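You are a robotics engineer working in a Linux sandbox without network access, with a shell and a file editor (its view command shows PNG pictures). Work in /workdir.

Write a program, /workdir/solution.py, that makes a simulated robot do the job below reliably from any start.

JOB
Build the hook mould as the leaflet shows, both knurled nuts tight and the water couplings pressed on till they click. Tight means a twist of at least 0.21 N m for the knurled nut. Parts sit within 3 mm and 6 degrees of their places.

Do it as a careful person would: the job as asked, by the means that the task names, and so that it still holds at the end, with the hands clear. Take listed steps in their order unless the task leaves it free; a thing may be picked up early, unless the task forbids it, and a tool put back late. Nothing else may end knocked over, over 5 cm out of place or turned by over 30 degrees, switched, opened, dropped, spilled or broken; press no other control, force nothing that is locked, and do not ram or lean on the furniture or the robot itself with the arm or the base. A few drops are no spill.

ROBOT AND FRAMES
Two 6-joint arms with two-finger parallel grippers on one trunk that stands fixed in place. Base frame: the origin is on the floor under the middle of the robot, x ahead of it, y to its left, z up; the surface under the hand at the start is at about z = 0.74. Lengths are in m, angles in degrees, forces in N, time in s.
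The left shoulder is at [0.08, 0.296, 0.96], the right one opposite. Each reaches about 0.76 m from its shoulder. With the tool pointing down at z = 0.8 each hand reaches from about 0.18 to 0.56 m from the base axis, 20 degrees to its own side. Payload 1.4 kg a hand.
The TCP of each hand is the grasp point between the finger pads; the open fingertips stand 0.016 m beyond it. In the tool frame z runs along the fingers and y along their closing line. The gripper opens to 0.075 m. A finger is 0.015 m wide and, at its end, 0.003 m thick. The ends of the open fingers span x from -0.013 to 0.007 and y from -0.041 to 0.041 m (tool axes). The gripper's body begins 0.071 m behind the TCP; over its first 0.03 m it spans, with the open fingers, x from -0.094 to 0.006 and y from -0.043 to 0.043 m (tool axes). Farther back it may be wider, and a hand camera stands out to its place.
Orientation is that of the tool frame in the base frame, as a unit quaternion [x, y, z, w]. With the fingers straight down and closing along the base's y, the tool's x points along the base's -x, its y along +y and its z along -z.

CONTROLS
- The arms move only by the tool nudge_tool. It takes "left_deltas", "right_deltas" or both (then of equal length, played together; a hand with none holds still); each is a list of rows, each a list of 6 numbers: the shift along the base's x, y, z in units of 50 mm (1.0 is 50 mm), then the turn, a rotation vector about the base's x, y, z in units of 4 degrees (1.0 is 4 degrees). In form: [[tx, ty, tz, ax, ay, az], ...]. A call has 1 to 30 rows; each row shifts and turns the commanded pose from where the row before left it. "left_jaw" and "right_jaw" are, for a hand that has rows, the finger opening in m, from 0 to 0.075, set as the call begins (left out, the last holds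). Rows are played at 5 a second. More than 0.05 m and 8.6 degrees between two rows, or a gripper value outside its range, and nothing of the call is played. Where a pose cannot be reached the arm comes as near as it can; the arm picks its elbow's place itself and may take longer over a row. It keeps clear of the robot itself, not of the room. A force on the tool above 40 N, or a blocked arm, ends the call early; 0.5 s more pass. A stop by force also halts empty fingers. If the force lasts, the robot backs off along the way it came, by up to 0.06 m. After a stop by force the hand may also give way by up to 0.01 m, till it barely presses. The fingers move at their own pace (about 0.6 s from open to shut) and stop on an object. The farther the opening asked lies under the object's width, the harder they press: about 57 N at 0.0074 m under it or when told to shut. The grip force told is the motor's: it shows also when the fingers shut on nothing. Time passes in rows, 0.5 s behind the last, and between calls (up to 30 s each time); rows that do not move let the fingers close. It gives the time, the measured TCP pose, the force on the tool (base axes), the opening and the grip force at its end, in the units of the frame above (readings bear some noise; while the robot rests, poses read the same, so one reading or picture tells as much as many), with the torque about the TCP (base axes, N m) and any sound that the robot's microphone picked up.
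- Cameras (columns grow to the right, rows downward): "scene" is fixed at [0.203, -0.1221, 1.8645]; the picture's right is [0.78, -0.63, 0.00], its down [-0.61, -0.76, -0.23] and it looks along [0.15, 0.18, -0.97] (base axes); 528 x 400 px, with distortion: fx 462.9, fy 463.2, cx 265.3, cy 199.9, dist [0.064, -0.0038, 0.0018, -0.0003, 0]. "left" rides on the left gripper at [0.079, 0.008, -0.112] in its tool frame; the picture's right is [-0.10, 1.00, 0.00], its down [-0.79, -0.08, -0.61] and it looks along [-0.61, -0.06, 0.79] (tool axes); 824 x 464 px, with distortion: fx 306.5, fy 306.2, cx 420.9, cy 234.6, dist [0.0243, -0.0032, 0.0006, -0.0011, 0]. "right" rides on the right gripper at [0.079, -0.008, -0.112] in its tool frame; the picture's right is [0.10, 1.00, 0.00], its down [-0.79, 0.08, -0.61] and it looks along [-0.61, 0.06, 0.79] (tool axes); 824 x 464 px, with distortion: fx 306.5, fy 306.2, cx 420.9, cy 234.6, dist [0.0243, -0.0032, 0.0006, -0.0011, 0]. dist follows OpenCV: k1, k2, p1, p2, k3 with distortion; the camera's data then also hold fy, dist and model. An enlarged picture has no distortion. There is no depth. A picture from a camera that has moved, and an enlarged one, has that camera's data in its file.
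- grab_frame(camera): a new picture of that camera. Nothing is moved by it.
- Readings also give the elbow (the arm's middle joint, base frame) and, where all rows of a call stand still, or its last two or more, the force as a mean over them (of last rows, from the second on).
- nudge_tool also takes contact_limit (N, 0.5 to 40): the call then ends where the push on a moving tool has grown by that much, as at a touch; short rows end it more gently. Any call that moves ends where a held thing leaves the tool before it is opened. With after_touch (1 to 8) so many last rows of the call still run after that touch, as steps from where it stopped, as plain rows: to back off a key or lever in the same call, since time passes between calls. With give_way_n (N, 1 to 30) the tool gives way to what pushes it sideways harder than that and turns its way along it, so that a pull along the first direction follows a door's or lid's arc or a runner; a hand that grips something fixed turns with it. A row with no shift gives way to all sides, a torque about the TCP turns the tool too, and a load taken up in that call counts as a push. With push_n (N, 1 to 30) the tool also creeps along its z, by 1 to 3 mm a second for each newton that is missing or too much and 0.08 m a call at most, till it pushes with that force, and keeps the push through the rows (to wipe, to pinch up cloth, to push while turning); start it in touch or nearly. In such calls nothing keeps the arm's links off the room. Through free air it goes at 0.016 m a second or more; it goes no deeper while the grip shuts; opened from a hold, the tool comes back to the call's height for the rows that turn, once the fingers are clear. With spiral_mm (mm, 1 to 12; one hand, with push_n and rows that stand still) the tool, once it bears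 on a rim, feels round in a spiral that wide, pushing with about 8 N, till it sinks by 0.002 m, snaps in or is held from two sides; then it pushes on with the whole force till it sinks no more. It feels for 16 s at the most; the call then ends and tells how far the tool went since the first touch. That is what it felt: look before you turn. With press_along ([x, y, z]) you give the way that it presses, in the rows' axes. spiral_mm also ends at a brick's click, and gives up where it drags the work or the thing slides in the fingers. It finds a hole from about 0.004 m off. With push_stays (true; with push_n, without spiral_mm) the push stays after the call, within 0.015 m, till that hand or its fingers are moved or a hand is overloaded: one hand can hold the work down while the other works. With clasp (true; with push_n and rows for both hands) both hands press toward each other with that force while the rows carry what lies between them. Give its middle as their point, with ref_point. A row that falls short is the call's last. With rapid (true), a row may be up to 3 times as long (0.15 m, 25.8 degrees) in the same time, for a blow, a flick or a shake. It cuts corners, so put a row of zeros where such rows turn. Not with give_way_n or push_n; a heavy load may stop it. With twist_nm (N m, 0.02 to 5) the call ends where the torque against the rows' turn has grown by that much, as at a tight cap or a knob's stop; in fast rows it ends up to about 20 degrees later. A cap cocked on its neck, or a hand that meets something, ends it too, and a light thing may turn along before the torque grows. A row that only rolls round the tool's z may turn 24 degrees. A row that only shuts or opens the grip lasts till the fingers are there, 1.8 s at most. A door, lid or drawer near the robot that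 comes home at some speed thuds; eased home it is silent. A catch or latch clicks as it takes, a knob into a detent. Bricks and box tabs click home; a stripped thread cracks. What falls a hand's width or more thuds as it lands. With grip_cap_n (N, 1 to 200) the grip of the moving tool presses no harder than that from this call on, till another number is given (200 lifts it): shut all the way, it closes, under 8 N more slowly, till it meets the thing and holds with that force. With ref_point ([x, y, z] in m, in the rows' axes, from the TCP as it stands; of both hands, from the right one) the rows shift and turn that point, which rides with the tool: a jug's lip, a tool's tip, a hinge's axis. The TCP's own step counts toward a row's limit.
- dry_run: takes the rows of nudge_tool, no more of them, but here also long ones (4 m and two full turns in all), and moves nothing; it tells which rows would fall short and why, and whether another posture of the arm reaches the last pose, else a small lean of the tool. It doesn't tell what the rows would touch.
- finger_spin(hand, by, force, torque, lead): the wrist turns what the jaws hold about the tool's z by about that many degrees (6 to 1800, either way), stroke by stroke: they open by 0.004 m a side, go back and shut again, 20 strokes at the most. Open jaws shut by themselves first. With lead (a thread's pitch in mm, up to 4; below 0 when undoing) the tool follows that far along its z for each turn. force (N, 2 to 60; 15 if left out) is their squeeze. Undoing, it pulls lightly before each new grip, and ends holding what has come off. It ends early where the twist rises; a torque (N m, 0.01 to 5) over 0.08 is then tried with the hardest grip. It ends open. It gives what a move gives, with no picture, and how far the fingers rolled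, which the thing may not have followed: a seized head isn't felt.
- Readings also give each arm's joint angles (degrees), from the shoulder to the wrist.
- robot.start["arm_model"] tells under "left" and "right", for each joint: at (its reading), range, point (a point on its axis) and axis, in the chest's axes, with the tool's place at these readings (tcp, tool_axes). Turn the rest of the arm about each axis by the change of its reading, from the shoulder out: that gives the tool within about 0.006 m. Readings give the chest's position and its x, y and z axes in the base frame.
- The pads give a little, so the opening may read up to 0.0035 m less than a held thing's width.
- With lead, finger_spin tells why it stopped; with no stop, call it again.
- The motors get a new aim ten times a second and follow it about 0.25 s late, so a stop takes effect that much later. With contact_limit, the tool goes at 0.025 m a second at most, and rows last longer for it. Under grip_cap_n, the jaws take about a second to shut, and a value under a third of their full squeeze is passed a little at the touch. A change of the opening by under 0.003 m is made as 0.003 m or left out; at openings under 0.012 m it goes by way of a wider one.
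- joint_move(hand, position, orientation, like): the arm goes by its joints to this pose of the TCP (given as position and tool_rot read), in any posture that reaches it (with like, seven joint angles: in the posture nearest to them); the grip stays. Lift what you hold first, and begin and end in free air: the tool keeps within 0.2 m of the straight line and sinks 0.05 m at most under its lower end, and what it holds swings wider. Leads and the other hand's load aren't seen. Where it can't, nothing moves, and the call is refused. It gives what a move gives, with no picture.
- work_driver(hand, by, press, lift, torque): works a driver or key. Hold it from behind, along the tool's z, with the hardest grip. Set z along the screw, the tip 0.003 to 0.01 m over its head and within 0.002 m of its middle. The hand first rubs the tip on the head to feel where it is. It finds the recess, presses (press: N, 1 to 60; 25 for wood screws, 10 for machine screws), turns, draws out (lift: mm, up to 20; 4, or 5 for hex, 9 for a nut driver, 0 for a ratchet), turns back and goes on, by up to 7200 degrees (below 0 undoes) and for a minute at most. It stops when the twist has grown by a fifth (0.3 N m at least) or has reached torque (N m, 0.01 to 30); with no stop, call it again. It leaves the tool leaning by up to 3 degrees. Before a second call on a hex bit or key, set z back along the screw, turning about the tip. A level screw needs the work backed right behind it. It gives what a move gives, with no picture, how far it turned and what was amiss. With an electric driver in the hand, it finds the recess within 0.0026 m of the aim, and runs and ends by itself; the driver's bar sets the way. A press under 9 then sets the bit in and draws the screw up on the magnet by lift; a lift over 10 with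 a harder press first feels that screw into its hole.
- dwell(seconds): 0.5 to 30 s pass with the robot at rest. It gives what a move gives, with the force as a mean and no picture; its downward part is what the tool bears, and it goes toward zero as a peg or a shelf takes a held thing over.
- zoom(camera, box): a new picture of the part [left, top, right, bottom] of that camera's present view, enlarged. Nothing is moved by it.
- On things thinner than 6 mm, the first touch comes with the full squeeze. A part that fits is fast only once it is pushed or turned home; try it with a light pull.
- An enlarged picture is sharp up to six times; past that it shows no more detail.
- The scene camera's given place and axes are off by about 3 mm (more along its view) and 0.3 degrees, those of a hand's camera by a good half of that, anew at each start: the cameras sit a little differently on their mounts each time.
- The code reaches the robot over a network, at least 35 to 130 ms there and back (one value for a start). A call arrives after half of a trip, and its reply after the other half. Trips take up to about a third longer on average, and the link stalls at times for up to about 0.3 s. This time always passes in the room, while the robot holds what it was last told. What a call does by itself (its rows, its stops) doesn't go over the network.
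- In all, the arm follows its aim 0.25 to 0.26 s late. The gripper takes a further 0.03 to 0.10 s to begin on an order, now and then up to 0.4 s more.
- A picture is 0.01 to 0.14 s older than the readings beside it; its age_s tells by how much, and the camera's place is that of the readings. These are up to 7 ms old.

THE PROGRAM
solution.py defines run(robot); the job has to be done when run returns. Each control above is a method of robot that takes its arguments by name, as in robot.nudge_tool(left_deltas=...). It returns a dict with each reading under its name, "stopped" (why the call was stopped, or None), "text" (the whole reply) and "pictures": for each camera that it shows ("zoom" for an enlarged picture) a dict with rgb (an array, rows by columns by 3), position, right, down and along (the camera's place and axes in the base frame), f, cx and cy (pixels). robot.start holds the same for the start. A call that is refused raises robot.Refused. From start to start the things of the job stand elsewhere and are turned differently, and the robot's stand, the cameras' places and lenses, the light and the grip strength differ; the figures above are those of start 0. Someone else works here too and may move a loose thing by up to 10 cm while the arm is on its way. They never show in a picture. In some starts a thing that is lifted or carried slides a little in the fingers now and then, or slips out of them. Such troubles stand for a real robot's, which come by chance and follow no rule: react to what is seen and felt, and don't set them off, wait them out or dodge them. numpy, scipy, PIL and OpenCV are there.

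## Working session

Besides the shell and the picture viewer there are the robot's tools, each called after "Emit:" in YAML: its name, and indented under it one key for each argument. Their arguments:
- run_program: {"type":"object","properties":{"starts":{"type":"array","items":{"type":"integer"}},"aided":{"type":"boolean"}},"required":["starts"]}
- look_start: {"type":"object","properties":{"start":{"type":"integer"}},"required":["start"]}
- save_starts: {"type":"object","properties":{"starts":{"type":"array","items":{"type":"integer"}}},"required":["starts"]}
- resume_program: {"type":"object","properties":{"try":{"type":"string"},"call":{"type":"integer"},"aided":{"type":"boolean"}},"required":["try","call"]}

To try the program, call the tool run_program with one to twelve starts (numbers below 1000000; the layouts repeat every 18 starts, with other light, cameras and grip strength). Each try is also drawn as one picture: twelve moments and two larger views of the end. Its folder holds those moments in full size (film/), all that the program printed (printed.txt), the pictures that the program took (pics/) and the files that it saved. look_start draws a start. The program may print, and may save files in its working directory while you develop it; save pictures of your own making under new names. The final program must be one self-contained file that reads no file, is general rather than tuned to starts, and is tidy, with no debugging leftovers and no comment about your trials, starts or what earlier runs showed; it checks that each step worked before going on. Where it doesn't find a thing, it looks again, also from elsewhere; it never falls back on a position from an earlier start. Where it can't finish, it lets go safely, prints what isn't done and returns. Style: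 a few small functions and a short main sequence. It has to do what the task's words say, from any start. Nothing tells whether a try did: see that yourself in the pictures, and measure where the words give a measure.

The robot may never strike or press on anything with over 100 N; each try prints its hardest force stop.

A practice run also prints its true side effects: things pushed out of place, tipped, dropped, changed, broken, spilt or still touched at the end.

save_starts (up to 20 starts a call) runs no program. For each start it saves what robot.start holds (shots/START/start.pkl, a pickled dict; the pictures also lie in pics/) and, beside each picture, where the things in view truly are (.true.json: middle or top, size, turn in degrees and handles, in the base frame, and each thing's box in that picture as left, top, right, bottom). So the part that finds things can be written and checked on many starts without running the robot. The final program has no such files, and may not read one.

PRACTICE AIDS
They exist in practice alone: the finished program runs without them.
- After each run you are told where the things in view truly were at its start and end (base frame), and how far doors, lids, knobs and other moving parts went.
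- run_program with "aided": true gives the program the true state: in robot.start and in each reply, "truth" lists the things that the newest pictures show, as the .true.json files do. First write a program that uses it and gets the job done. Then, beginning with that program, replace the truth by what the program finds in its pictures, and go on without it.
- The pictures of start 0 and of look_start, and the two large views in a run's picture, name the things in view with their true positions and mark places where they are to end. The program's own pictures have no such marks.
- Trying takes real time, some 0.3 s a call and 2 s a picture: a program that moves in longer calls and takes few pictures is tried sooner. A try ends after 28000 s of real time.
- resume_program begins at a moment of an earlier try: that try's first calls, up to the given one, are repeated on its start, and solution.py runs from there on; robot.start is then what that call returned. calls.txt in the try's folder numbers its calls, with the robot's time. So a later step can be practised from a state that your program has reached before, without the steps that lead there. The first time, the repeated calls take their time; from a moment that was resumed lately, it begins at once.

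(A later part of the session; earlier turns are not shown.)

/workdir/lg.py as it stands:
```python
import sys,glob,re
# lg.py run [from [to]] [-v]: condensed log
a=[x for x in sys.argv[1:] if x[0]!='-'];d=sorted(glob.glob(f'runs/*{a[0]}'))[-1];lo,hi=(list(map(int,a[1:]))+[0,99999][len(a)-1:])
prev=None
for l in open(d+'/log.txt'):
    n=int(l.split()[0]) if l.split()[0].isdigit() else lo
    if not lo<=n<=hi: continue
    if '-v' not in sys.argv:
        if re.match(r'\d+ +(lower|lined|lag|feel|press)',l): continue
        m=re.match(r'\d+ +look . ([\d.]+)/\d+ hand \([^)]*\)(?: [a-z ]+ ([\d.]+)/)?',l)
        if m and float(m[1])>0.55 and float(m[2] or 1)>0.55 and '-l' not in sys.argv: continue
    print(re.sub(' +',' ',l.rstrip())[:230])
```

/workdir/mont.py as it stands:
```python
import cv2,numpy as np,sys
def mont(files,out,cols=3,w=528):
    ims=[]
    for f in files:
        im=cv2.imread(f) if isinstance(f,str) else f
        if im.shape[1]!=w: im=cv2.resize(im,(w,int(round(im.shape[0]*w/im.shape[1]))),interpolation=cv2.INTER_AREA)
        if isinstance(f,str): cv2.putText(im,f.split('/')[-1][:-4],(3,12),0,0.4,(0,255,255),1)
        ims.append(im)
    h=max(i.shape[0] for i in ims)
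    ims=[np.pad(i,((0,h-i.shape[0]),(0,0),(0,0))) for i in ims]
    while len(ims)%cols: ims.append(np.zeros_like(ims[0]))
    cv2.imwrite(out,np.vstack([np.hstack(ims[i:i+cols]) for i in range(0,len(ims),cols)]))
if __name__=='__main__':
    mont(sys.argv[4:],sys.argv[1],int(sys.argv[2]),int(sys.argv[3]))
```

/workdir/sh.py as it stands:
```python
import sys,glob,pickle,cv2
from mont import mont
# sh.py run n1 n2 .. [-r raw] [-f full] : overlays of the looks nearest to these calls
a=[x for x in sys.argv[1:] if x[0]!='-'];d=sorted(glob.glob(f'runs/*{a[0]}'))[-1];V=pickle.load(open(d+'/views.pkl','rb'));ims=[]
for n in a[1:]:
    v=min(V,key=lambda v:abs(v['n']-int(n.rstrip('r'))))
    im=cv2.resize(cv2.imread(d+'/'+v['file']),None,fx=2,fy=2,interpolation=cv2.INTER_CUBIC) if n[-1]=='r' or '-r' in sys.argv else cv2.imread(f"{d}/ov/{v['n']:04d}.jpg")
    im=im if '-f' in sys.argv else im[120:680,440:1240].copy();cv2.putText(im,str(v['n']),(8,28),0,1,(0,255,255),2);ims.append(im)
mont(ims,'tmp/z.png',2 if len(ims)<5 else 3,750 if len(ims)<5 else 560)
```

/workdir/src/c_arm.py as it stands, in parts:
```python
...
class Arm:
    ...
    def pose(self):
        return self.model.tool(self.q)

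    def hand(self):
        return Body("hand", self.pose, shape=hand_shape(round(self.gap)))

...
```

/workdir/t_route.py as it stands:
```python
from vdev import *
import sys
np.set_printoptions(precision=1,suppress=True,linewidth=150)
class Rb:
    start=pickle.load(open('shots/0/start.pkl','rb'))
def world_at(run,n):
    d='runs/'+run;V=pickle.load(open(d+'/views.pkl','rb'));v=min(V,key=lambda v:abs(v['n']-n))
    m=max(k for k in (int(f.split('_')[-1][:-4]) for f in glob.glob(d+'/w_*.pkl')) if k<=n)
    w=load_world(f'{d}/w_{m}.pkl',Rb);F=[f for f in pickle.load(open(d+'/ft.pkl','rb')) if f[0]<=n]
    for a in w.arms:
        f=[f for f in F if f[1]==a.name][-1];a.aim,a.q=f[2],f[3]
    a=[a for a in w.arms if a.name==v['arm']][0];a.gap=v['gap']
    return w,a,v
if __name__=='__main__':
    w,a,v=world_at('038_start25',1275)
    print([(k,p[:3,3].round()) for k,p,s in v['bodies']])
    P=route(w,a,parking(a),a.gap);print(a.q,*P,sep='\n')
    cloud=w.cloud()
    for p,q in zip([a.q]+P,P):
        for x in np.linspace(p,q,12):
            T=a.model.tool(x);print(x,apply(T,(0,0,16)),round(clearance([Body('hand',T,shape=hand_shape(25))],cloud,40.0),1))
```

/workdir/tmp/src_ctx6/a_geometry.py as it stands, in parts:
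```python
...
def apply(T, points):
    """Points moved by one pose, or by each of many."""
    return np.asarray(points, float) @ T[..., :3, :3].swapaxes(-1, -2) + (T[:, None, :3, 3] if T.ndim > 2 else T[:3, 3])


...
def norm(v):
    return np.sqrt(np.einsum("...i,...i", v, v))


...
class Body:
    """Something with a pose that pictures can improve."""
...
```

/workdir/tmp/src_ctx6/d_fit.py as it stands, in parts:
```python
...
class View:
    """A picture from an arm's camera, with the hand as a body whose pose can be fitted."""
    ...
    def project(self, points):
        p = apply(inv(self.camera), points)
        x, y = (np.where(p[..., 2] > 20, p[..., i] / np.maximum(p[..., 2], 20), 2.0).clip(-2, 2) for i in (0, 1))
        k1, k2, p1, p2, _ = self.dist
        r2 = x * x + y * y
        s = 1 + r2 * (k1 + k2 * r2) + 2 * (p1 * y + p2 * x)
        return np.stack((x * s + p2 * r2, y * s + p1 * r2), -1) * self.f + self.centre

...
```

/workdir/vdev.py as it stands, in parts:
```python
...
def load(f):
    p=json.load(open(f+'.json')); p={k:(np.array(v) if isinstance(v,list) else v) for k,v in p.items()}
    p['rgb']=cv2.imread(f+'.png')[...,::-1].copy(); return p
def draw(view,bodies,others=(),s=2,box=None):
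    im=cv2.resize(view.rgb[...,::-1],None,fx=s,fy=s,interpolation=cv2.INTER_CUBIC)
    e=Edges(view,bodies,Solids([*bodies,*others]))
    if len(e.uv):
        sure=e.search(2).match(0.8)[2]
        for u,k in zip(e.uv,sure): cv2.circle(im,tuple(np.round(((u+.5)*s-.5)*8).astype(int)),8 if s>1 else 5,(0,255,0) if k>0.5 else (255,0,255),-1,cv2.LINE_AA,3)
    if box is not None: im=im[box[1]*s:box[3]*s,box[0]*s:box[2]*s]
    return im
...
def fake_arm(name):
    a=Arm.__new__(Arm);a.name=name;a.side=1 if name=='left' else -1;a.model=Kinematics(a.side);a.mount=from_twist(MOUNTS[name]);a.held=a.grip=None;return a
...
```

```bash
cd /workdir && cat > crop.py <<'E'
import sys
from vdev import *
from t_route import Rb
def view_at(run,n):
    d=sorted(glob.glob(f'/workdir/runs/*{run}'))[-1];V=pickle.load(open(d+'/views.pkl','rb'));v=min(V,key=lambda v:abs(v['n']-n))
    return make_view(d,v)
def make_view(d,v):
    a=fake_arm(v['arm']);a.q,a.gap,a.mount=v['q'],v['gap'],v['mount']
    view=View(load(d+'/'+v['file'][:-4]),a);view.hand.pose=v['hand'];view.n=v['n']
    view.bodies=[Body(k,T,min(STANCES[k],key=lambda s:np.abs(s-st).max())) for k,T,st in v['bodies']]
    return view
def crop(view,p,bodies=None,r=45,size=300):
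    u=view.project(np.array(p,float)[None])[0];im=draw(view,bodies,[view.hand],4) if bodies else cv2.resize(view.rgb[...,::-1],None,fx=4,fy=4,interpolation=cv2.INTER_CUBIC)
    im=cv2.getRectSubPix(im,(8*r,8*r),tuple(4*u));im=cv2.resize(im,(size,size));cv2.putText(im,str(view.n),(4,20),0,0.7,(0,255,255),2);return im
if __name__=='__main__':
    ims=[]
    for a in sys.argv[1:]:
        run,n,x,y=a.split(',');v=view_at(run,int(n));ims.append(crop(v,(float(x),float(y),748)))
    mont(ims,'/workdir/tmp/z.png',5,300)
E
python crop.py 041_start202,195,346,318 041_start202,262,597,265 041_start202,291,564,289 041_start211,162,292,152 041_start211,167,470,333 041_start211,292,487,335 041_start213,222,438,150 041_start213,591,438,150 041_start215,199,400,0; for s in 202 211 213; do python - <<E
import json
print($s,[(t['name'][:8],[round(v*1e3) for v in t['centre'][:2]]) for t in json.load(open('/workdir/shots/%d/pics/000_scene.true.json'%($s%18)))['things'] if t['name'] in('return spring','mould base')])
E
done
```

```text
202 [('mould ba', [504, 110]), ('return s', [428, 170]), ('return s', [461, -57])]
211 [('mould ba', [459, 39]), ('return s', [669, 505]), ('return s', [667, -266])]
213 [('mould ba', [383, -96]), ('return s', [295, 302]), ('return s', [374, -313])]
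```

View /workdir/tmp/z.png

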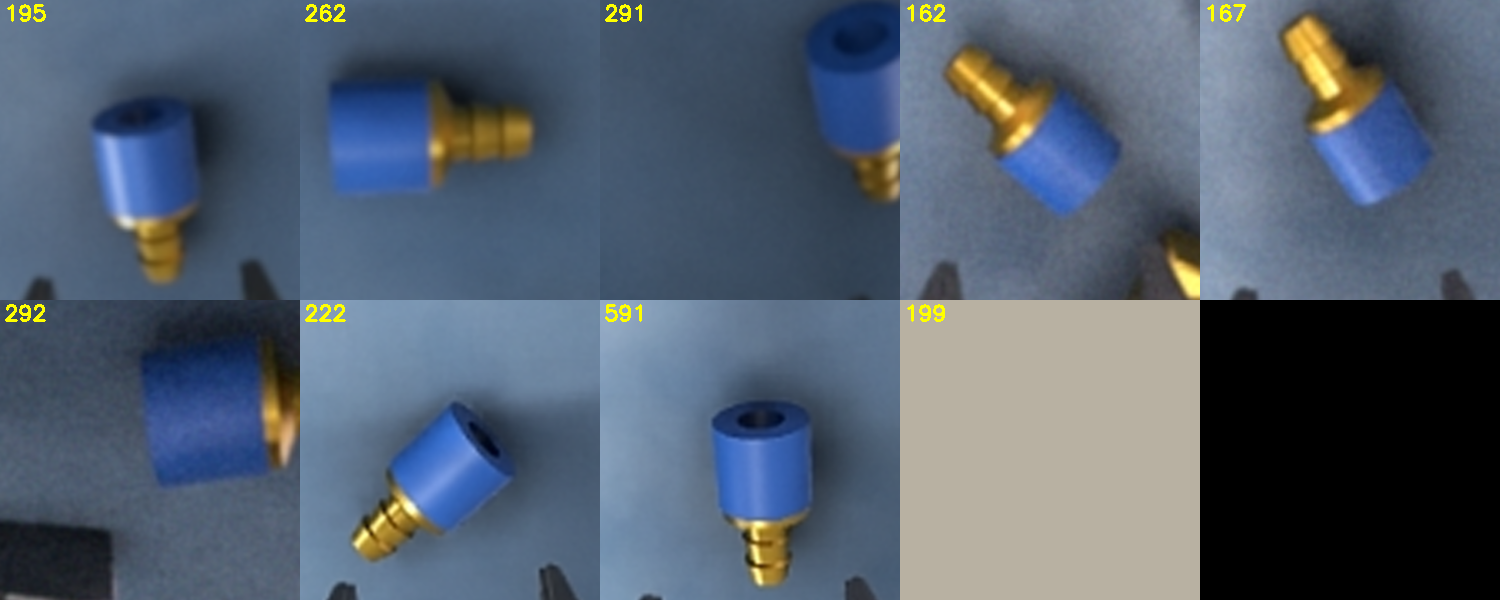

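```bash
cd /workdir && for s in 206 209 212 213 216; do echo == $s; n=$(grep -m1 "MARK coupling" runs/041_start$s/log.txt | cut -d' ' -f1); python lg.py 041_start$s $n 9999 -l | grep "PLAN\|PRINT\|ended\|(.*) coupling " | sed -E 's/look . [0-9.]+\/[0-9]+ hand \([^)]*\) coupling ([0-9.]+\/[0-9]+).*/[\1]/' | awk '/\[/{printf " %s%s",$1,$2;next}{printf "\n%s",substr($0,1,125)}'; echo; done
```

```text
== 206

890 PLAN left coupling (440.9 203.1) cost 6.33 w 18.00 tilt 50 to (414.4 245.1) stage 90>0 tilt 40 893[0.61/77] 896[0.64/74] 899[0.63/74] 903[0.74/75] 910[0.30/57]
910 PLAN left coupling (415.0 245.3) cost 0.27 w 18 tilt 10 to (417.5 106.3) tilt 10 912[0.69/59] 915[0.57/68] 922[0.53/66] 925[0.60/64] 928[0.56/64] 933[0.58/63]
941 ended -0.67 945[0.70/62]
945 PLAN left coupling (297.8 334.4) cost 7.37 w 18.00 tilt 40 to (335.1 5.9) stage 90>0 tilt 50 947[0.65/45]
948 PRINT stopped in row 3 (left hand): the arm was blocked; the commanded pose is now the measured one
951 PLAN left coupling (299.9 335.6) cost 9.45 w 18.00 tilt 40 to (368.9 354.5) stage 90>0 tilt 50 953[0.61/44]
955 PRINT held up (-0.5 5.6 0.9 -2.4 0.0 0.0) (0.1 0.8 -0.7 0.1 0.1 -0.2) 8.04 13.41
956 PRINT the fingers do not get round the coupling
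959 PLAN left coupling (299.9 335.9) cost 9.43 w 18.00 tilt 0 to (309.7 374.4) stage 90>90 tilt 0 961[0.61/55] 964[0.59/64] 968[0.55/62] 972[0.64/63] 980[0.60/57]
980 PLAN left coupling (308.6 374.6) cost 6.99 w 18.00 tilt 40 to (302.4 54.0) stage 90>0 tilt 50 982[0.59/45] 985[0.60/56]
989 PRINT held up (0.5 5.1 -2.7 -4.3 0.0 0.3) (-0.4 0.5 -0.5 -0.3 -0.2 0.2) 3.07 3.90
990 PRINT the fingers do not get round the coupling
993 PLAN left coupling (309.3 375.8) cost 8.98 w 18.00 tilt 40 to (302.5 399.7) stage 90>0 tilt 50 995[0.59/45] 998[0.62/55]
1002 PRINT held up (-0.4 4.4 -2.0 -4.2 -0.1 -0.0) (0.0 0.3 0.0 -0.5 0.1 0.7) 3.47 3.76
1003 PRINT the fingers do not get round the coupling
1006 PLAN left coupling (310.3 375.2) cost 9.09 w 18.00 tilt 50 to (311.7 368.6) stage 90>0 tilt 40 1008[0.21/79]
1008 PRINT the coupling is not where it was
1011 PLAN left coupling (308.3 385.2) cost 9.44 w 18.00 tilt 0 to (335.8 377.5) stage 90>90 tilt 0 1013[0.31/55] 1016[0.58/63] 1019[0.62/58] 1022[0.64/58] 1031[0.60/58]
1031 PLAN left coupling (336.3 378.9) cost 7.03 w 18.00 tilt 40 to (325.0 429.4) stage 90>0 tilt 50 1033[0.60/44] 1035[0.62/54] 1044[0.58/46] 1048[0.66/45] 1057[0.65/63]
1057 PLAN left coupling (332.0 427.4) cost 0.97 w 18 tilt 20 to (408.9 -8.9) tilt 20 1059[0.62/61] 1061[0.60/66] 1064[0.51/54] 1067[0.66/53] 1070[0.69/54] 1073[0.69/54]
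1093 ended -0.68 1097[0.69/63]
1099 PRINT The mould is built.
== 209

988 PLAN left coupling (334.1 176.8) cost 8.75 w 18.00 tilt 40 to (286.1 26.9) stage 90>0 tilt 50 991[0.70/44] 994[0.67/52]
1000 PRINT held up (-0.1 1.0 1.8 -6.6 -0.5 -0.1) (0.1 -0.7 2.1 -1.6 0.6 -0.3) 1.40 4.60
1001 PRINT the fingers do not get round the coupling
1004 PLAN left coupling (336.3 178.8) cost 9.29 w 18.00 tilt 0 to (351.0 144.4) stage 90>90 tilt 0 1006[0.67/54] 1009[0.72/63] 1013[0.74/61] 1017[0.69/62] 1027[0.66/56]
1027 PLAN left coupling (352.6 142.0) cost 6.50 w 18.00 tilt 40 to (319.4 7.6) stage 90>0 tilt 50 1029[0.66/43] 1031[0.65/54] 1040[0.59/45] 1044[0.72/45] 1053[0.72/63]
1053 PLAN right coupling (325.1 -1.3) cost 0.26 w 18 tilt 10 to (413.6 -31.8) tilt 10 1056[0.66/58] 1058[0.57/66] 1061[0.55/60] 1065[0.61/61] 1068[0.59/62] 1072[0.59/62] 1080[0.60/64]
1089 ended -1.29 1093[0.70/64] 1099[0.00/0] 1103[0.67/34] 1107[0.00/0] 1109[0.56/44] 1111[0.66/40] 1113[0.70/67]
1113 PLAN left coupling (566.8 169.6) cost 10.46 w 18.00 tilt 20 to (350.7 199.7) stage 90>90 tilt 20 1116[0.70/57] 1119[0.65/64] 1126[0.76/54] 1130[0.72/54] 1140[0.22/59]
1140 PLAN left coupling (350.5 199.4) cost 6.54 w 18.00 tilt 40 to (325.4 39.5) stage 90>0 tilt 50 1142[0.30/44] 1144[0.66/54]
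1150 PRINT held up (-0.4 2.4 1.6 -5.0 -0.0 0.3) (-0.4 0.4 0.3 -0.6 0.3 -0.3) 0.86 3.01
1151 PRINT the fingers do not get round the coupling
1154 PLAN left coupling (357.4 195.4) cost 8.62 w 18.00 tilt 40 to (328.4 -4.6) stage 90>0 tilt 50 1156[0.65/44] 1159[0.61/54] 1168[0.62/49] 1172[0.62/52] 1183[0.68/63]
1183 PLAN right coupling (333.5 -12.7) cost 0.26 w 18 tilt 10 to (400.9 -147.1) tilt 10 1186[0.65/57] 1192[0.59/66] 1195[0.54/52] 1199[0.58/53] 1201[0.58/53] 1209[0.59/53] 1211[0.58/53]
1227 ended 0.21 1231[0.68/59]
1233 PRINT The mould is built.
== 212

983 PLAN left coupling (474.6 359.5) cost 6.50 w 18.00 tilt 50 to (476.2 358.3) stage 90>0 tilt 40 986[0.62/78] 989[0.69/73] 992[0.68/72] 996[0.79/72] 1003[0.30/54]
1003 PLAN left coupling (476.2 357.9) cost 0.54 w 18 tilt 10 to (470.5 77.9) tilt 10 1005[0.22/59] 1007[0.69/67] 1013[0.59/53] 1017[0.60/53] 1019[0.62/54] 1021[0.64/54]
1028 ended 0.34 1032[0.73/62]
1032 PLAN left coupling (608.6 477.4) cost 12.59 w 18.00 tilt 40 to (386.7 219.6) stage 90>90 tilt 40 1034[0.38/68] 1037[0.73/63] 1040[0.73/61] 1044[0.70/63] 1053[0.27/70]
1053 PLAN right coupling (386.7 217.4) cost 7.23 w 18.00 tilt 50 to (476.0 -167.3) stage 90>0 tilt 40 1057[0.59/81] 1059[0.78/74] 1063[0.60/71] 1069[0.70/71] 1076[0.20/57]
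1076 PLAN right coupling (476.4 -166.9) cost 0.48 w 18 tilt 10 to (442.1 -34.2) tilt 10 1078[0.10/59]
1078 PRINT the coupling is not where it was
1081 PLAN right coupling (477.4 -155.0) cost 11.14 w 18.00 tilt 10 to (410.5 -225.6) stage 90>90 tilt 10 1083[0.64/48] 1085[0.60/59] 1090[0.57/51] 1094[0.61/58] 1104[0.64/53]
1104 PLAN right coupling (409.5 -226.5) cost 7.68 w 18.00 tilt 50 to (424.3 -164.8) stage 90>0 tilt 40 1106[0.60/78] 1108[0.65/75] 1115[0.58/72] 1118[0.75/76] 1125[0.80/53]
1125 PLAN right coupling (424.3 -168.5) cost 0.48 w 18 tilt 10 to (441.7 -34.0) tilt 10 1127[0.65/57] 1131[0.58/67] 1136[0.52/52] 1140[0.47/53] 1142[0.49/53] 1144[0.46/53] 1152[0.51/53]
1166 ended 10.63 1169[0.46/53] 1174[0.46/53]
1187 ended 0.45 1191[0.64/63] 1194[0.72/43]
1196 PRINT The mould is built.
== 213

1414 PLAN left coupling (434.0 155.2) cost 9.33 w 18.00 tilt 0 to (487.1 141.2) stage 90>90 tilt 0 1417[0.72/55] 1420[0.76/64] 1423[0.65/60] 1427[0.66/60] 1437[0.69/58]
1437 PLAN right coupling (488.1 140.7) cost 7.08 w 18.00 tilt 50 to (483.6 -291.3) stage 90>0 tilt 40 1440[0.71/76] 1446[0.75/73] 1451[0.69/72] 1455[0.76/72] 1463[0.19/55]
1463 PLAN right coupling (483.7 -291.6) cost 0.26 w 18 tilt 10 to (409.8 -156.1) tilt 10 1465[0.18/55]
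1465 PRINT the coupling is not where it was
1468 PLAN right coupling (479.5 -284.4) cost 9.30 w 18.00 tilt 0 to (481.8 -281.7) stage 90>90 tilt 0 1470[0.69/51] 1474[0.69/63] 1478[0.67/55] 1482[0.69/55] 1491[0.18/54]
1491 PLAN right coupling (482.7 -280.8) cost 6.38 w 18.00 tilt 50 to (448.5 -355.8) stage 90>0 tilt 40 1493[0.10/80]
1493 PRINT the coupling is not where it was
1496 PLAN right coupling (485.9 -297.1) cost 8.37 w 18.00 tilt 50 to (443.6 -295.0) stage 90>0 tilt 40 1498[0.70/79] 1502[0.76/75] 1509[0.69/71] 1512[0.76/73] 1519[0.23/55]
1519 PLAN right coupling (443.7 -294.2) cost 0.26 w 18 tilt 10 to (409.8 -156.3) tilt 10 1521[0.68/57] 1525[0.63/67] 1530[0.59/50] 1534[0.69/50] 1536[0.66/50] 1539[0.67/50]
1546 ended -0.52 1550[0.72/61]
1550 PLAN left coupling (513.4 -44.9) cost 10.75 w 18.00 tilt 20 to (516.8 52.3) stage 90>90 tilt 20 1553[0.64/60] 1557[0.57/67] 1561[0.60/61] 1566[0.64/64] 1576[0.63/62]
1576 PLAN left coupling (520.0 51.4) cost 6.64 w 18.00 tilt 55 to (488.1 87.8) stage 90>0 tilt 35 1578[0.70/82] 1581[0.74/79] 1584[0.69/63] 1588[0.81/62] 1596[0.87/49]
1596 PLAN left coupling (491.9 86.1) cost 0.38 w 18 tilt 10 to (403.4 -40.7) tilt 10 1598[0.72/60] 1600[0.68/66] 1609[0.59/59] 1613[0.67/60] 1615[0.63/60] 1618[0.63/63] 1621[0.62/63]
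1629 ended -0.39 1633[0.71/62]
1635 PRINT The mould is built.
== 216

1260 PLAN left coupling (477.9 262.5) cost 6.39 w 18.00 tilt 50 to (414.1 316.2) stage 90>0 tilt 40 1263[0.66/78] 1267[0.71/74] 1273[0.65/71] 1276[0.78/70] 1284[0.84/53]
1284 PLAN left coupling (416.4 318.1) cost 0.26 w 18 tilt 10 to (410.0 156.1) tilt 10 1286[0.70/56] 1289[0.65/64] 1292[0.66/51] 1296[0.60/51] 1298[0.58/51] 1300[0.61/51] 1302[0.56/51]
1318 ended 0.53 1322[0.71/61]
1322 PLAN left coupling (300.9 395.5) cost 6.83 w 18.00 tilt 40 to (339.6 383.9) stage 90>0 tilt 50 1324[0.64/43]
1324 PRINT the coupling is not where it was
1365 PLAN left coupling (299.6 392.8) cost 20.03 w 24.00 tilt 10 to (432.0 403.4) stage 90>90 tilt 10 1367[0.57/41] 1370[0.61/53] 1373[0.26/52] 1376[0.19/49] 1387[0.20/54]
1387 PLAN left coupling (432.4 404.6) cost 6.35 w 18.00 tilt 50 to (386.4 364.3) stage 90>0 tilt 40 1389[0.32/82]
1389 PRINT the coupling is not where it was
1392 PLAN left coupling (429.5 415.1) cost 7.04 w 18.00 tilt 50 to (415.6 351.2) stage 90>0 tilt 40 1394[0.71/79] 1398[0.77/77] 1406[0.70/73] 1409[0.76/72] 1416[0.25/54]
1416 PLAN left coupling (415.2 351.6) cost 0.28 w 18 tilt 10 to (416.2 39.9) tilt 10 1418[0.22/57] 1421[0.69/65] 1425[0.62/59] 1429[0.59/59] 1431[0.59/59] 1434[0.58/59]
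1451 ended 0.14 1455[0.70/62]
1457 PRINT The mould is built.
```

```bash
cd /workdir && for s in 215 211; do echo == $s; n=$(grep -m1 "MARK bush" runs/041_start$s/log.txt | cut -d' ' -f1); python lg.py 041_start$s $n 9999 -l | grep "PLAN\|PRINT\|ended\|(.*) bush \|rub" | sed -E 's/look . [0-9.]+\/[0-9]+ hand \([^)]*\) bush ([0-9.]+\/[0-9]+) ?(true\([^)]*\))?.*/[\1]\2/' | awk '/\[/{if(k++<3)printf " %s",$0;next}/rub/{printf " r%s",$5;next}{k=0;printf "\n%s",substr($0,1,125)}' | cut -c1-330; echo; done
```

```text
== 215

883 PLAN right bush (274.0 -263.6) cost 0.34 w 22 tilt 10 to (373.4 -78.4) tilt 10 885 [0.07/59]true(40.8 -47.7 -4.0 0.0 90.0)
885 PRINT the bush is not where it was
896 PLAN right bush (322.7 -323.2) cost 9.35 w 22.00 tilt 0 to (389.2 -319.4) stage 90>90 tilt 0 900 [0.38/55]true(1.5 0.2 -0.0 0.0 0.0)
900 PRINT the bush is not where it was
966 PRINT no bush was found
985 PLAN right bush (322.5 -322.4) cost 10.70 w 22.00 tilt 30 to (336.5 -340.7) stage 90>90 tilt 30 987 [0.44/49]true(1.9 -0.4 0.0 0.0 0.0)
987 PRINT the bush is not where it was
1006 PLAN right bush (322.4 -323.7) cost 11.29 w 22.00 tilt 0 to (356.6 -326.0) stage 90>90 tilt 0 1008 [0.40/55]true(1.8 0.7 -0.0 0.0 -0.0)
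1008 PRINT the bush is not where it was
1035 PLAN right bush (323.5 -322.3) cost 11.51 w 22.00 tilt 30 to (357.7 -352.9) stage 90>90 tilt 30 1037 [0.46/66]true(0.4 -0.1 0.0 0.0 0.0)
1037 PRINT the bush is not where it was
1060 PLAN right bush (322.6 -323.0) cost 55.85 w 22.00 tilt 30 to (347.6 -292.8) stage 90>90 tilt 30 1062 [0.47/48]true(2.5 0.8 0.0 0.0 0.0)
1062 PRINT the bush is not where it was
1075 PLAN right bush (321.1 -324.6) cost 10.34 w 22.00 tilt 50 to (304.5 -307.2) stage 90>0 tilt 40 1077 [0.68/78]true(1.9 0.8 0.0 0.0 0.0) 1079 [0.60/74]true(1.8 0.8 0.0 0.0 0.0) 1083 [0.54/69]true(2.2 1.0 0.0 0.0 0.0)
1088 PRINT held up (-0.1 5.3 -0.8 -1.8 0.9 -0.0) (0.0 0.6 0.4 -0.7 0.5 -0.2) 2.48 7.24 1094 [0.16/48]true(6.8 35.4 -4.0 0.0 90.0)
1094 PLAN right bush (306.5 -304.7) cost 0.26 w 22 tilt 10 to (372.7 -78.6) tilt 10 1096 [0.10/60]true(6.8 35.4 -4.0 0.0 90.0)
1096 PRINT the bush is not where it was
1117 PLAN right bush (311.5 -282.5) cost 9.28 w 22.00 tilt 0 to (318.0 -314.7) stage 90>90 tilt 0 1119 [0.39/55]true(2.3 -1.9 0.0 0.0 0.0)
1119 PRINT the bush is not where it was
1124 PRINT Not done: the bush, the ring, the coupling

== 211

1187 PLAN left bush (335.6 152.9) cost 0.97 w 22 tilt 20 to (443.9 51.8) tilt 20 1189 [0.53/60]true(-0.1 -2.6 0.0 0.0 0.0) 1191 [0.52/67]true(-0.5 -2.8 0.0 0.0 0.0) 1196 [0.47/57]true(-0.9 -2.7 0.0 0.0 0.0)
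1224 PRINT held up (0.2 3.3 2.1 6.9 3.7 -0.5) (0.8 3.3 1.3 -0.4 2.3 -0.8) 29.68 0.88 r22.02 r22.07 r22.28 r17.44 r16.79
1237 ended 16.06
1243 PRINT held up (2.0 1.4 0.2 -2.5 -1.4 -0.4) (0.4 1.6 0.7 3.0 1.5 -0.3) 6.17 -4.38 1245 [0.48/49]true(1.3 0.1 -10.8 0.0 28.4)
1247 PRINT held up (1.6 3.7 1.0 -2.6 0.4 -0.5) (0.5 1.7 0.9 2.3 1.2 -0.3) 7.60 2.63 1249 [0.43/49]true(1.6 0.3 -11.6 0.0 31.7)
1252 PRINT held up (2.7 4.4 0.4 -3.2 1.7 -1.2) (0.5 1.8 0.8 2.3 1.0 -0.5) 6.75 2.24 1254 [0.48/49]true(1.4 0.2 -11.8 0.0 30.4)
1257 PRINT held up (2.6 4.5 0.9 -4.3 1.1 -1.0) (0.6 2.1 0.8 1.8 1.0 -0.5) 6.51 2.22 r16.25
1262 ended 16.52
1268 PRINT held up (2.7 2.0 -0.2 -4.2 -1.8 -0.4) (1.3 2.6 0.3 0.5 0.9 -0.7) 5.46 -4.83 1270 [0.52/49]true(0.6 0.3 -10.7 0.0 28.7)
1272 PRINT held up (2.8 4.3 1.0 -4.9 0.9 -0.8) (1.5 2.5 0.6 -0.1 0.8 -0.8) 6.85 3.17 1274 [0.45/55]true(-0.5 0.5 -11.8 0.0 26.8)
1277 PRINT held up (3.1 4.9 0.5 -5.3 0.8 -1.5) (1.5 2.7 0.6 -0.4 0.7 -0.9) 5.11 1.86 1279 [0.51/49]true(-2.2 0.2 -19.0 0.0 24.3)
1281 PRINT held up (4.2 5.3 0.0 -2.2 5.4 -1.4) (1.6 2.8 0.5 -0.5 0.7 -0.9) 4.90 8.70 r23.23
1286 ended 22.87 1295 [0.67/46]true(-3.4 -0.8 -0.5 0.0 0.2)
1298 PRINT held up (0.1 -0.7 1.2 3.5 -2.1 2.1) (3.1 4.0 0.2 0.4 2.8 -1.5) 3.42 -8.99 1300 [0.71/25]true(-4.4 -0.7 -1.6 0.0 7.1)
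1303 PRINT held up (-0.1 -0.2 1.1 3.3 -2.6 1.9) (2.7 3.5 0.3 1.2 2.4 -1.5) 2.77 -7.40 1305 [0.68/25]true(-4.3 -0.7 -1.8 0.0 6.1)
1308 PRINT held up (-0.6 -0.4 1.3 3.6 -2.9 2.1) (2.3 3.0 0.2 2.3 2.0 -1.3) 3.08 -6.71
1317 ended 3.29
1318 PRINT the bush does not go in
1320 PRINT held up (-0.3 -3.9 1.1 0.9 -6.7 2.2) (0.8 -0.0 0.8 4.2 0.3 0.7) 6.34 -21.71 1323 [0.57/54]true(-1.5 -2.5 0.6 0.0 4.8) 1335 [0.14/62]true(-5.5 -19.6 -4.0 0.0 90.0)
1335 PLAN left bush (315.7 178.7) cost 0.97 w 22 tilt 20 to (444.6 51.8) tilt 20 1337 [0.16/62]true(-5.5 -19.6 -4.0 0.0 90.0)
1337 PRINT the bush is not where it was
1342 PLAN right bush (307.0 174.0) cost 8.38 w 22.00 tilt 50 to (318.4 -80.0) stage 90>0 tilt 40 1345 [0.70/80]true(-0.2 -2.7 0.0 0.0 0.0) 1347 [0.64/75]true(-0.3 -2.9 0.0 0.0 0.0) 1351 [0.73/68]true(0.1 -6.0 0.0 0.0 0.0)
1365 PLAN left bush (320.1 -77.0) cost 0.97 w 22 tilt 20 to (444.8 52.3) tilt 20 1368 [0.60/60]true(1.2 -1.3 0.0 0.0 0.0) 1370 [0.64/67]true(0.8 -1.4 0.0 0.0 0.0) 1373 [0.65/54]true(1.4 -0.8 0.0 0.0 0.0)
1401 PRINT stopped in row 1 (left hand): the force on the tool passed its limit at 42 N (the readings are from after the stop 1405 [0.34/56]true(3.1 -0.5 -14.5 0.0 25.4) 1417 [0.13/71]true(-19.1 -3.5 -4.0 0.0 90.0)
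1417 PLAN left bush (322.8 -80.5) cost 0.97 w 22 tilt 20 to (444.5 51.3) tilt 20 1419 [0.13/62]true(-19.1 -3.5 -4.0 0.0 90.0)
1419 PRINT the bush is not where it was
1422 PLAN right bush (316.6 -85.0) cost 10.16 w 22.00 tilt 10 to (315.0 -126.8) stage 90>90 tilt 10 1425 [0.45/60]true(1.9 -1.5 0.0 0.0 0.0)
1425 PRINT the bush is not where it was
1441 PLAN right bush (315.6 -86.2) cost 12.13 w 22.00 tilt 10 to (304.3 -61.8) stage 90>90 tilt 10 1444 [0.45/62]true(3.0 0.5 -0.0 0.0 -0.0)
1444 PRINT the bush is not where it was
1457 PLAN left bush (315.3 -83.6) cost 12.74 w 22.00 tilt 10 to (275.6 -39.0) stage 90>90 tilt 10 1460 [0.41/55]true(3.3 -1.9 0.0 0.0 0.0)
1460 PRINT the bush is not where it was
1480 PLAN right bush (316.7 -84.3) cost 14.20 w 22.00 tilt 10 to (306.7 -143.3) stage 90>90 tilt 10 1482 [0.46/61]true(2.0 -2.1 0.0 0.0 0.0)
1482 PRINT the bush is not where it was
1524 PLAN left bush (317.3 -85.7) cost 14.56 w 22.00 tilt 20 to (332.2 -91.5) stage 90>90 tilt 20 1526 [0.51/61]true(1.5 -1.7 0.0 0.0 0.0) 1529 [0.58/69]true(1.1 -1.6 0.0 0.0 0.0) 1533 [0.63/63]true(1.2 -1.5 0.0 0.0 0.0)
1549 PRINT Not done: the bush, the ring, the coupling
```

```bash
cd /workdir && python lg.py 041_start211 1196 1232 -v | cut -c1-170; python lg.py 041_start211 1373 1405 -v | cut -c1-170;  python sh.py 041_start211 1199 1205 1245 1377 1384 1405
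```

```text
1196 look l 0.59/553 hand (-0.2 0.0 0.3 0.0 -0.1 0.0) bush 0.47/57 true(-0.9 -2.7 0.0 0.0 0.0) wooden block:0.35 coupling:0.39
1200 feel 0.60 [np.float64(0.59)] (-0.0 -0.1 -0.5 -0.0 -0.4 -0.0)
1200 look l 0.71/803 hand (-0.8 0.5 1.0 -0.1 -0.1 -0.1) bush 0.58/63 true(-0.6 -0.4 0.3 0.0 -0.6)
1204 feel 0.59 [np.float64(0.5), np.float64(0.46)] (0.2 -0.1 0.1 0.0 0.4 -0.0)
1204 look l 0.69/835 hand (0.7 -0.9 -0.2 0.1 0.0 0.2) bush 0.49/64 true(-0.1 -0.3 0.5 0.0 0.5)
1204 lined 22.00 (2.0 20.2)
1211 feel 0.57 [np.float64(0.48), np.float64(0.51)] (-8.9 1.4 -6.5 -0.2 24.7 0.2)
1211 look l 0.68/848 hand (0.6 -0.7 -0.0 0.0 0.0 0.1) bush 0.58/58 true(-4.8 -2.4 -9.7 0.0 -25.1)
1211 lined 14.00 (3.4 24.9)
1219 feel 0.55 [np.float64(0.41), np.float64(0.44)] (0.8 -1.7 -1.4 0.2 8.9 -0.1)
1219 look l 0.65/763 hand (-1.8 0.1 -0.5 0.1 -0.3 -0.2) bush 0.43/49 true(1.4 0.3 -9.4 0.0 18.3) spacer:0.40 bush:0.43
1219 lined 14.00 (2.5 22.6)
1222 lag (2.4 5.5 1.1 -0.4 4.2 -1.8) (-42.9 30.7 110.0 -0.4 -37.5 -28.7)
1223 lag (2.7 6.0 1.3 -0.7 4.4 -1.8) (-42.8 30.8 109.7 0.1 -37.3 -29.1)
1224 lag (0.2 3.3 2.1 6.9 3.7 -0.5) (-40.0 34.1 109.1 -7.8 -36.3 -30.5)
1224 PRINT held up (0.2 3.3 2.1 6.9 3.7 -0.5) (0.8 3.3 1.3 -0.4 2.3 -0.8) 29.68 0.88
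1226 lag (-0.6 1.3 2.1 6.6 2.2 0.3) (-42.1 32.0 109.0 -3.2 -37.6 -29.6)
1226 lower 11.00 (14.3 22.5)
1227 lag (-0.4 1.5 2.1 6.8 2.7 0.2) (-42.3 31.0 108.8 0.8 -36.6 -29.7)
1228 lag (-0.4 1.7 1.7 5.9 2.2 -0.1) (-42.1 30.8 109.1 0.8 -36.6 -29.3)
1228 rub 0.80 3.29 22.02
1229 rub 1.10 2.07 22.07
1230 rub 1.40 1.36 22.28
1231 rub 1.80 7.65 17.44
1373 look l 0.72/806 hand (0.4 -0.1 0.3 -0.0 -0.1 -0.1) bush 0.65/54 true(1.4 -0.8 0.0 0.0 0.0)
1377 feel 0.65 [np.float64(0.57), np.float64(0.49)] (-0.2 -0.0 -0.4 0.0 -0.6 -0.0)
1377 look l 0.70/798 hand (-0.5 1.9 1.0 -0.2 0.1 -0.2) bush 0.57/54 true(-0.4 -0.7 0.4 0.0 -0.5)
1381 feel 0.63 [np.float64(0.46), np.float64(0.56)] (-9.5 0.2 -3.2 -0.6 26.1 0.2)
1381 look l 0.70/821 hand (-0.7 0.7 0.1 -0.0 -0.0 -0.1) bush 0.62/49 true(-5.1 -1.1 -6.9 0.0 -25.3)
1381 lined 22.00 (2.7 30.1)
1389 look l 0.61/805 hand (-0.7 -0.9 -1.2 0.2 -0.1 -0.0) bush 0.16/49 true(-2.0 -1.5 -7.7 0.0 25.8) bush:0.16
1389 lined 14.00 (0.9 17.7)
1397 feel 0.61 [np.float64(0.2), np.float64(0.41)] (0.1 -1.3 -6.1 0.5 2.4 -0.3)
1397 look l 0.61/822 hand (-0.5 -0.1 -0.4 0.0 -0.1 0.1) bush 0.46/56 true(2.5 -0.4 -13.2 0.0 23.7)
1397 lined 14.00 (5.9 21.7)
1398 lag (1.8 5.2 1.1 -3.1 2.7 -1.1) (-41.8 31.3 104.9 9.8 -33.7 -31.0)
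1399 lag (2.6 6.4 0.6 -3.9 3.3 -1.3) (-41.7 31.1 105.4 9.2 -33.4 -30.9)
1400 lag (3.3 7.3 0.9 -5.6 3.6 -1.6) (-41.6 31.5 104.7 10.0 -33.2 -30.8)
1401 ! nudge_tool stopped in row 1 (left hand): the force on the tool passed its limit at 42 N (the readings are from after the stop); the commanded pose is now the measu
1401 PRINT stopped in row 1 (left hand): the force on the tool passed its limit at 42 N (the readings are from after the stop); the commanded pose is now the measured one
1405 look l 0.69/1148 hand (1.5 0.6 0.5 -0.1 0.2 0.1) bush 0.34/56 true(3.1 -0.5 -14.5 0.0 25.4) bush:0.34
```

View /workdir/tmp/z.png

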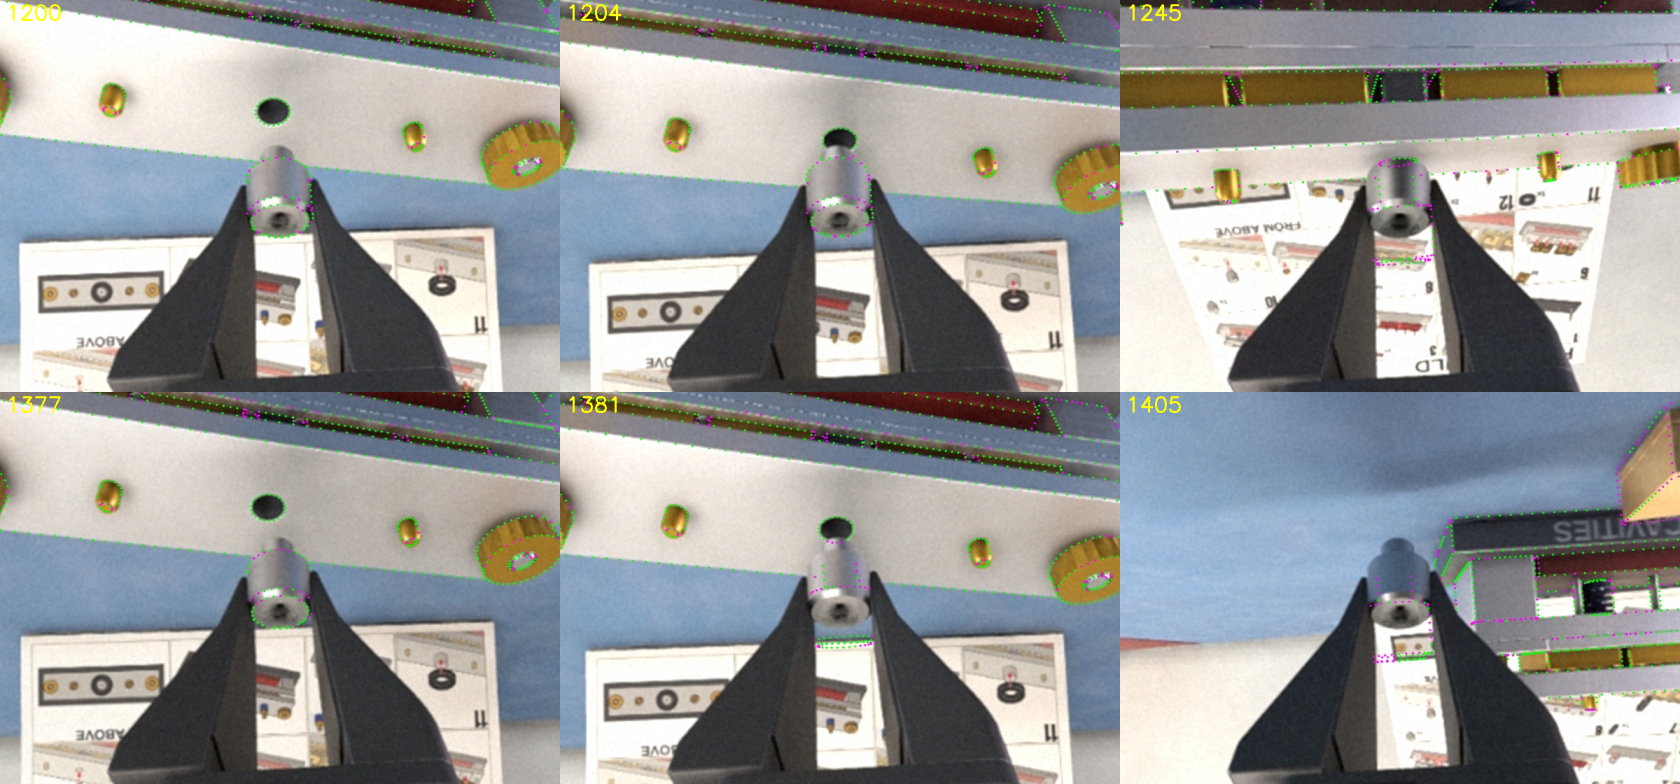

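```bash
cd /workdir && cat > tmp/c1.py <<'E'
import sys;sys.path.insert(0,'/workdir')
from crop import *
ims=[]
for run,n,kind in (('041_start215',900,'bush'),('041_start215',987,'bush'),('041_start215',1077,'bush'),('041_start211',1425,'bush'),('041_start211',1191,'bush'),('041_start216',1324,'coupling'),('041_start206',912,'coupling'),('041_start206',893,'coupling'),('041_start202',677,'runner bar'),('041_start202',187,'spring')):
    v=view_at(run,n);b=min((b for b in v.bodies if b.kind==kind),key=lambda b:norm(b.pose[:3,3]-v.hand.pose[:3,3]))
    ims.append(crop(v,apply(b.pose,(0,0,12)),v.bodies,38,330))
mont(ims,'tmp/z.png',5,330)
E
python tmp/c1.py;  n=$(grep -m1 "MARK runner" runs/041_start202/log.txt | cut -d' ' -f1); python lg.py 041_start202 $n 9999 -l | grep "PLAN\|PRINT\|ended\|(.*) runner bar \|rub" | sed -E 's/look . [0-9.]+\/[0-9]+ hand \([^)]*\) runner bar ([0-9.]+\/[0-9]+) ?(true\([^)]*\))?.*/[\1]\2/' | awk '/\[/{if(k++<3)printf " %s",$0;next}/rub/{printf " r%s",$5;next}{k=0;printf "\n%s",substr($0,1,125)}' | cut -c1-330
```

```text
668 PLAN left runner bar (456.6 352.6) cost 2.85 w 48 tilt 20 to (501.4 99.0) tilt 20 670 [0.49/74]true(0.1 0.0 0.2 -1.7 0.0)
670 PRINT the runner bar is not where it was
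675 PLAN left runner bar (456.0 354.5) cost 4.80 w 48 tilt 20 to (501.1 99.0) tilt 20 677 [0.52/73]true(0.1 0.1 0.2 -1.7 0.0) 681 [0.60/82]true(-0.1 -0.1 0.2 -0.2 0.0) 686 [0.57/81]true(0.4 -0.3 0.2 -0.1 0.0)
689 PRINT stopped in row 1 (left hand): the held thing left the tool; the commanded pose is now the measured one
694 PLAN left runner bar (471.0 328.1) cost 8.90 w 47.10 tilt 40 to (463.1 329.1) stage 90>0 tilt 50 696 [0.76/53]true(-0.1 1.0 0.5 -0.2 0.0) 698 [0.75/66]true(-0.4 0.8 0.5 0.2 0.0)
704 PRINT held up (0.0 2.8 0.3 -4.4 -1.0 -0.5) (0.1 0.5 0.0 -0.4 0.2 -0.4) 0.74 4.04
705 PRINT the fingers do not get round the runner bar
708 PLAN left runner bar (472.2 326.6) cost 8.96 w 47.10 tilt 50 to (455.2 297.6) stage 90>0 tilt 40 710 [0.58/87]true(-0.2 2.5 0.5 1.4 0.0)
710 PRINT the runner bar is not where it was
713 PLAN left runner bar (467.0 340.0) cost 11.85 w 15.10 tilt 0 to (467.2 340.8) stage 90>90 tilt 0 715 [0.67/67]true(1.2 -0.1 0.5 0.5 0.0)
715 PRINT the runner bar is not where it was
718 PLAN left runner bar (470.7 327.1) cost 11.31 w 47.10 tilt 40 to (451.6 321.7) stage 90>0 tilt 50 720 [0.76/54]true(0.9 1.0 0.5 -0.3 0.0) 723 [0.74/66]true(0.5 0.7 0.5 -0.3 0.0) 732 [0.74/72]true(1.2 1.1 0.5 -4.4 0.0)
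744 PLAN left runner bar (455.1 320.5) cost 4.24 w 48 tilt 30 to (501.4 98.3) tilt 30 746 [0.63/78]
746 PRINT the runner bar is not where it was
749 PLAN left runner bar (456.9 321.3) cost 15.60 w 13.10 tilt 50 to (381.6 283.5) stage 180>90 tilt 40 751 [0.65/68] 754 [0.65/51] 760 [0.50/42]true(-0.1 3.2 0.2 -0.8 0.0)
762 PRINT stopped in row 1 (left hand): the held thing left the tool; the commanded pose is now the measured one
767 PLAN left runner bar (448.9 323.1) cost 15.00 w 13.10 tilt 50 to (373.2 399.5) stage 180>90 tilt 40 769 [0.65/69] 772 [0.64/51] 776 [0.52/38]true(1.3 0.0 0.2 -1.6 0.0)
788 PLAN left runner bar (373.4 399.6) cost 8.94 w 13.10 tilt 40 to (391.5 412.6) stage 90>0 tilt 50 790 [0.64/39]true(2.4 2.1 0.5 -8.0 0.0) 792 [0.56/49]true(2.8 1.3 0.5 -4.8 0.0) 795 [0.55/54]true(2.8 1.7 0.5 -3.6 0.0)
810 PRINT Not done: the runner bar, the cover plate, the nut, the bush, the ring, the coupling
```

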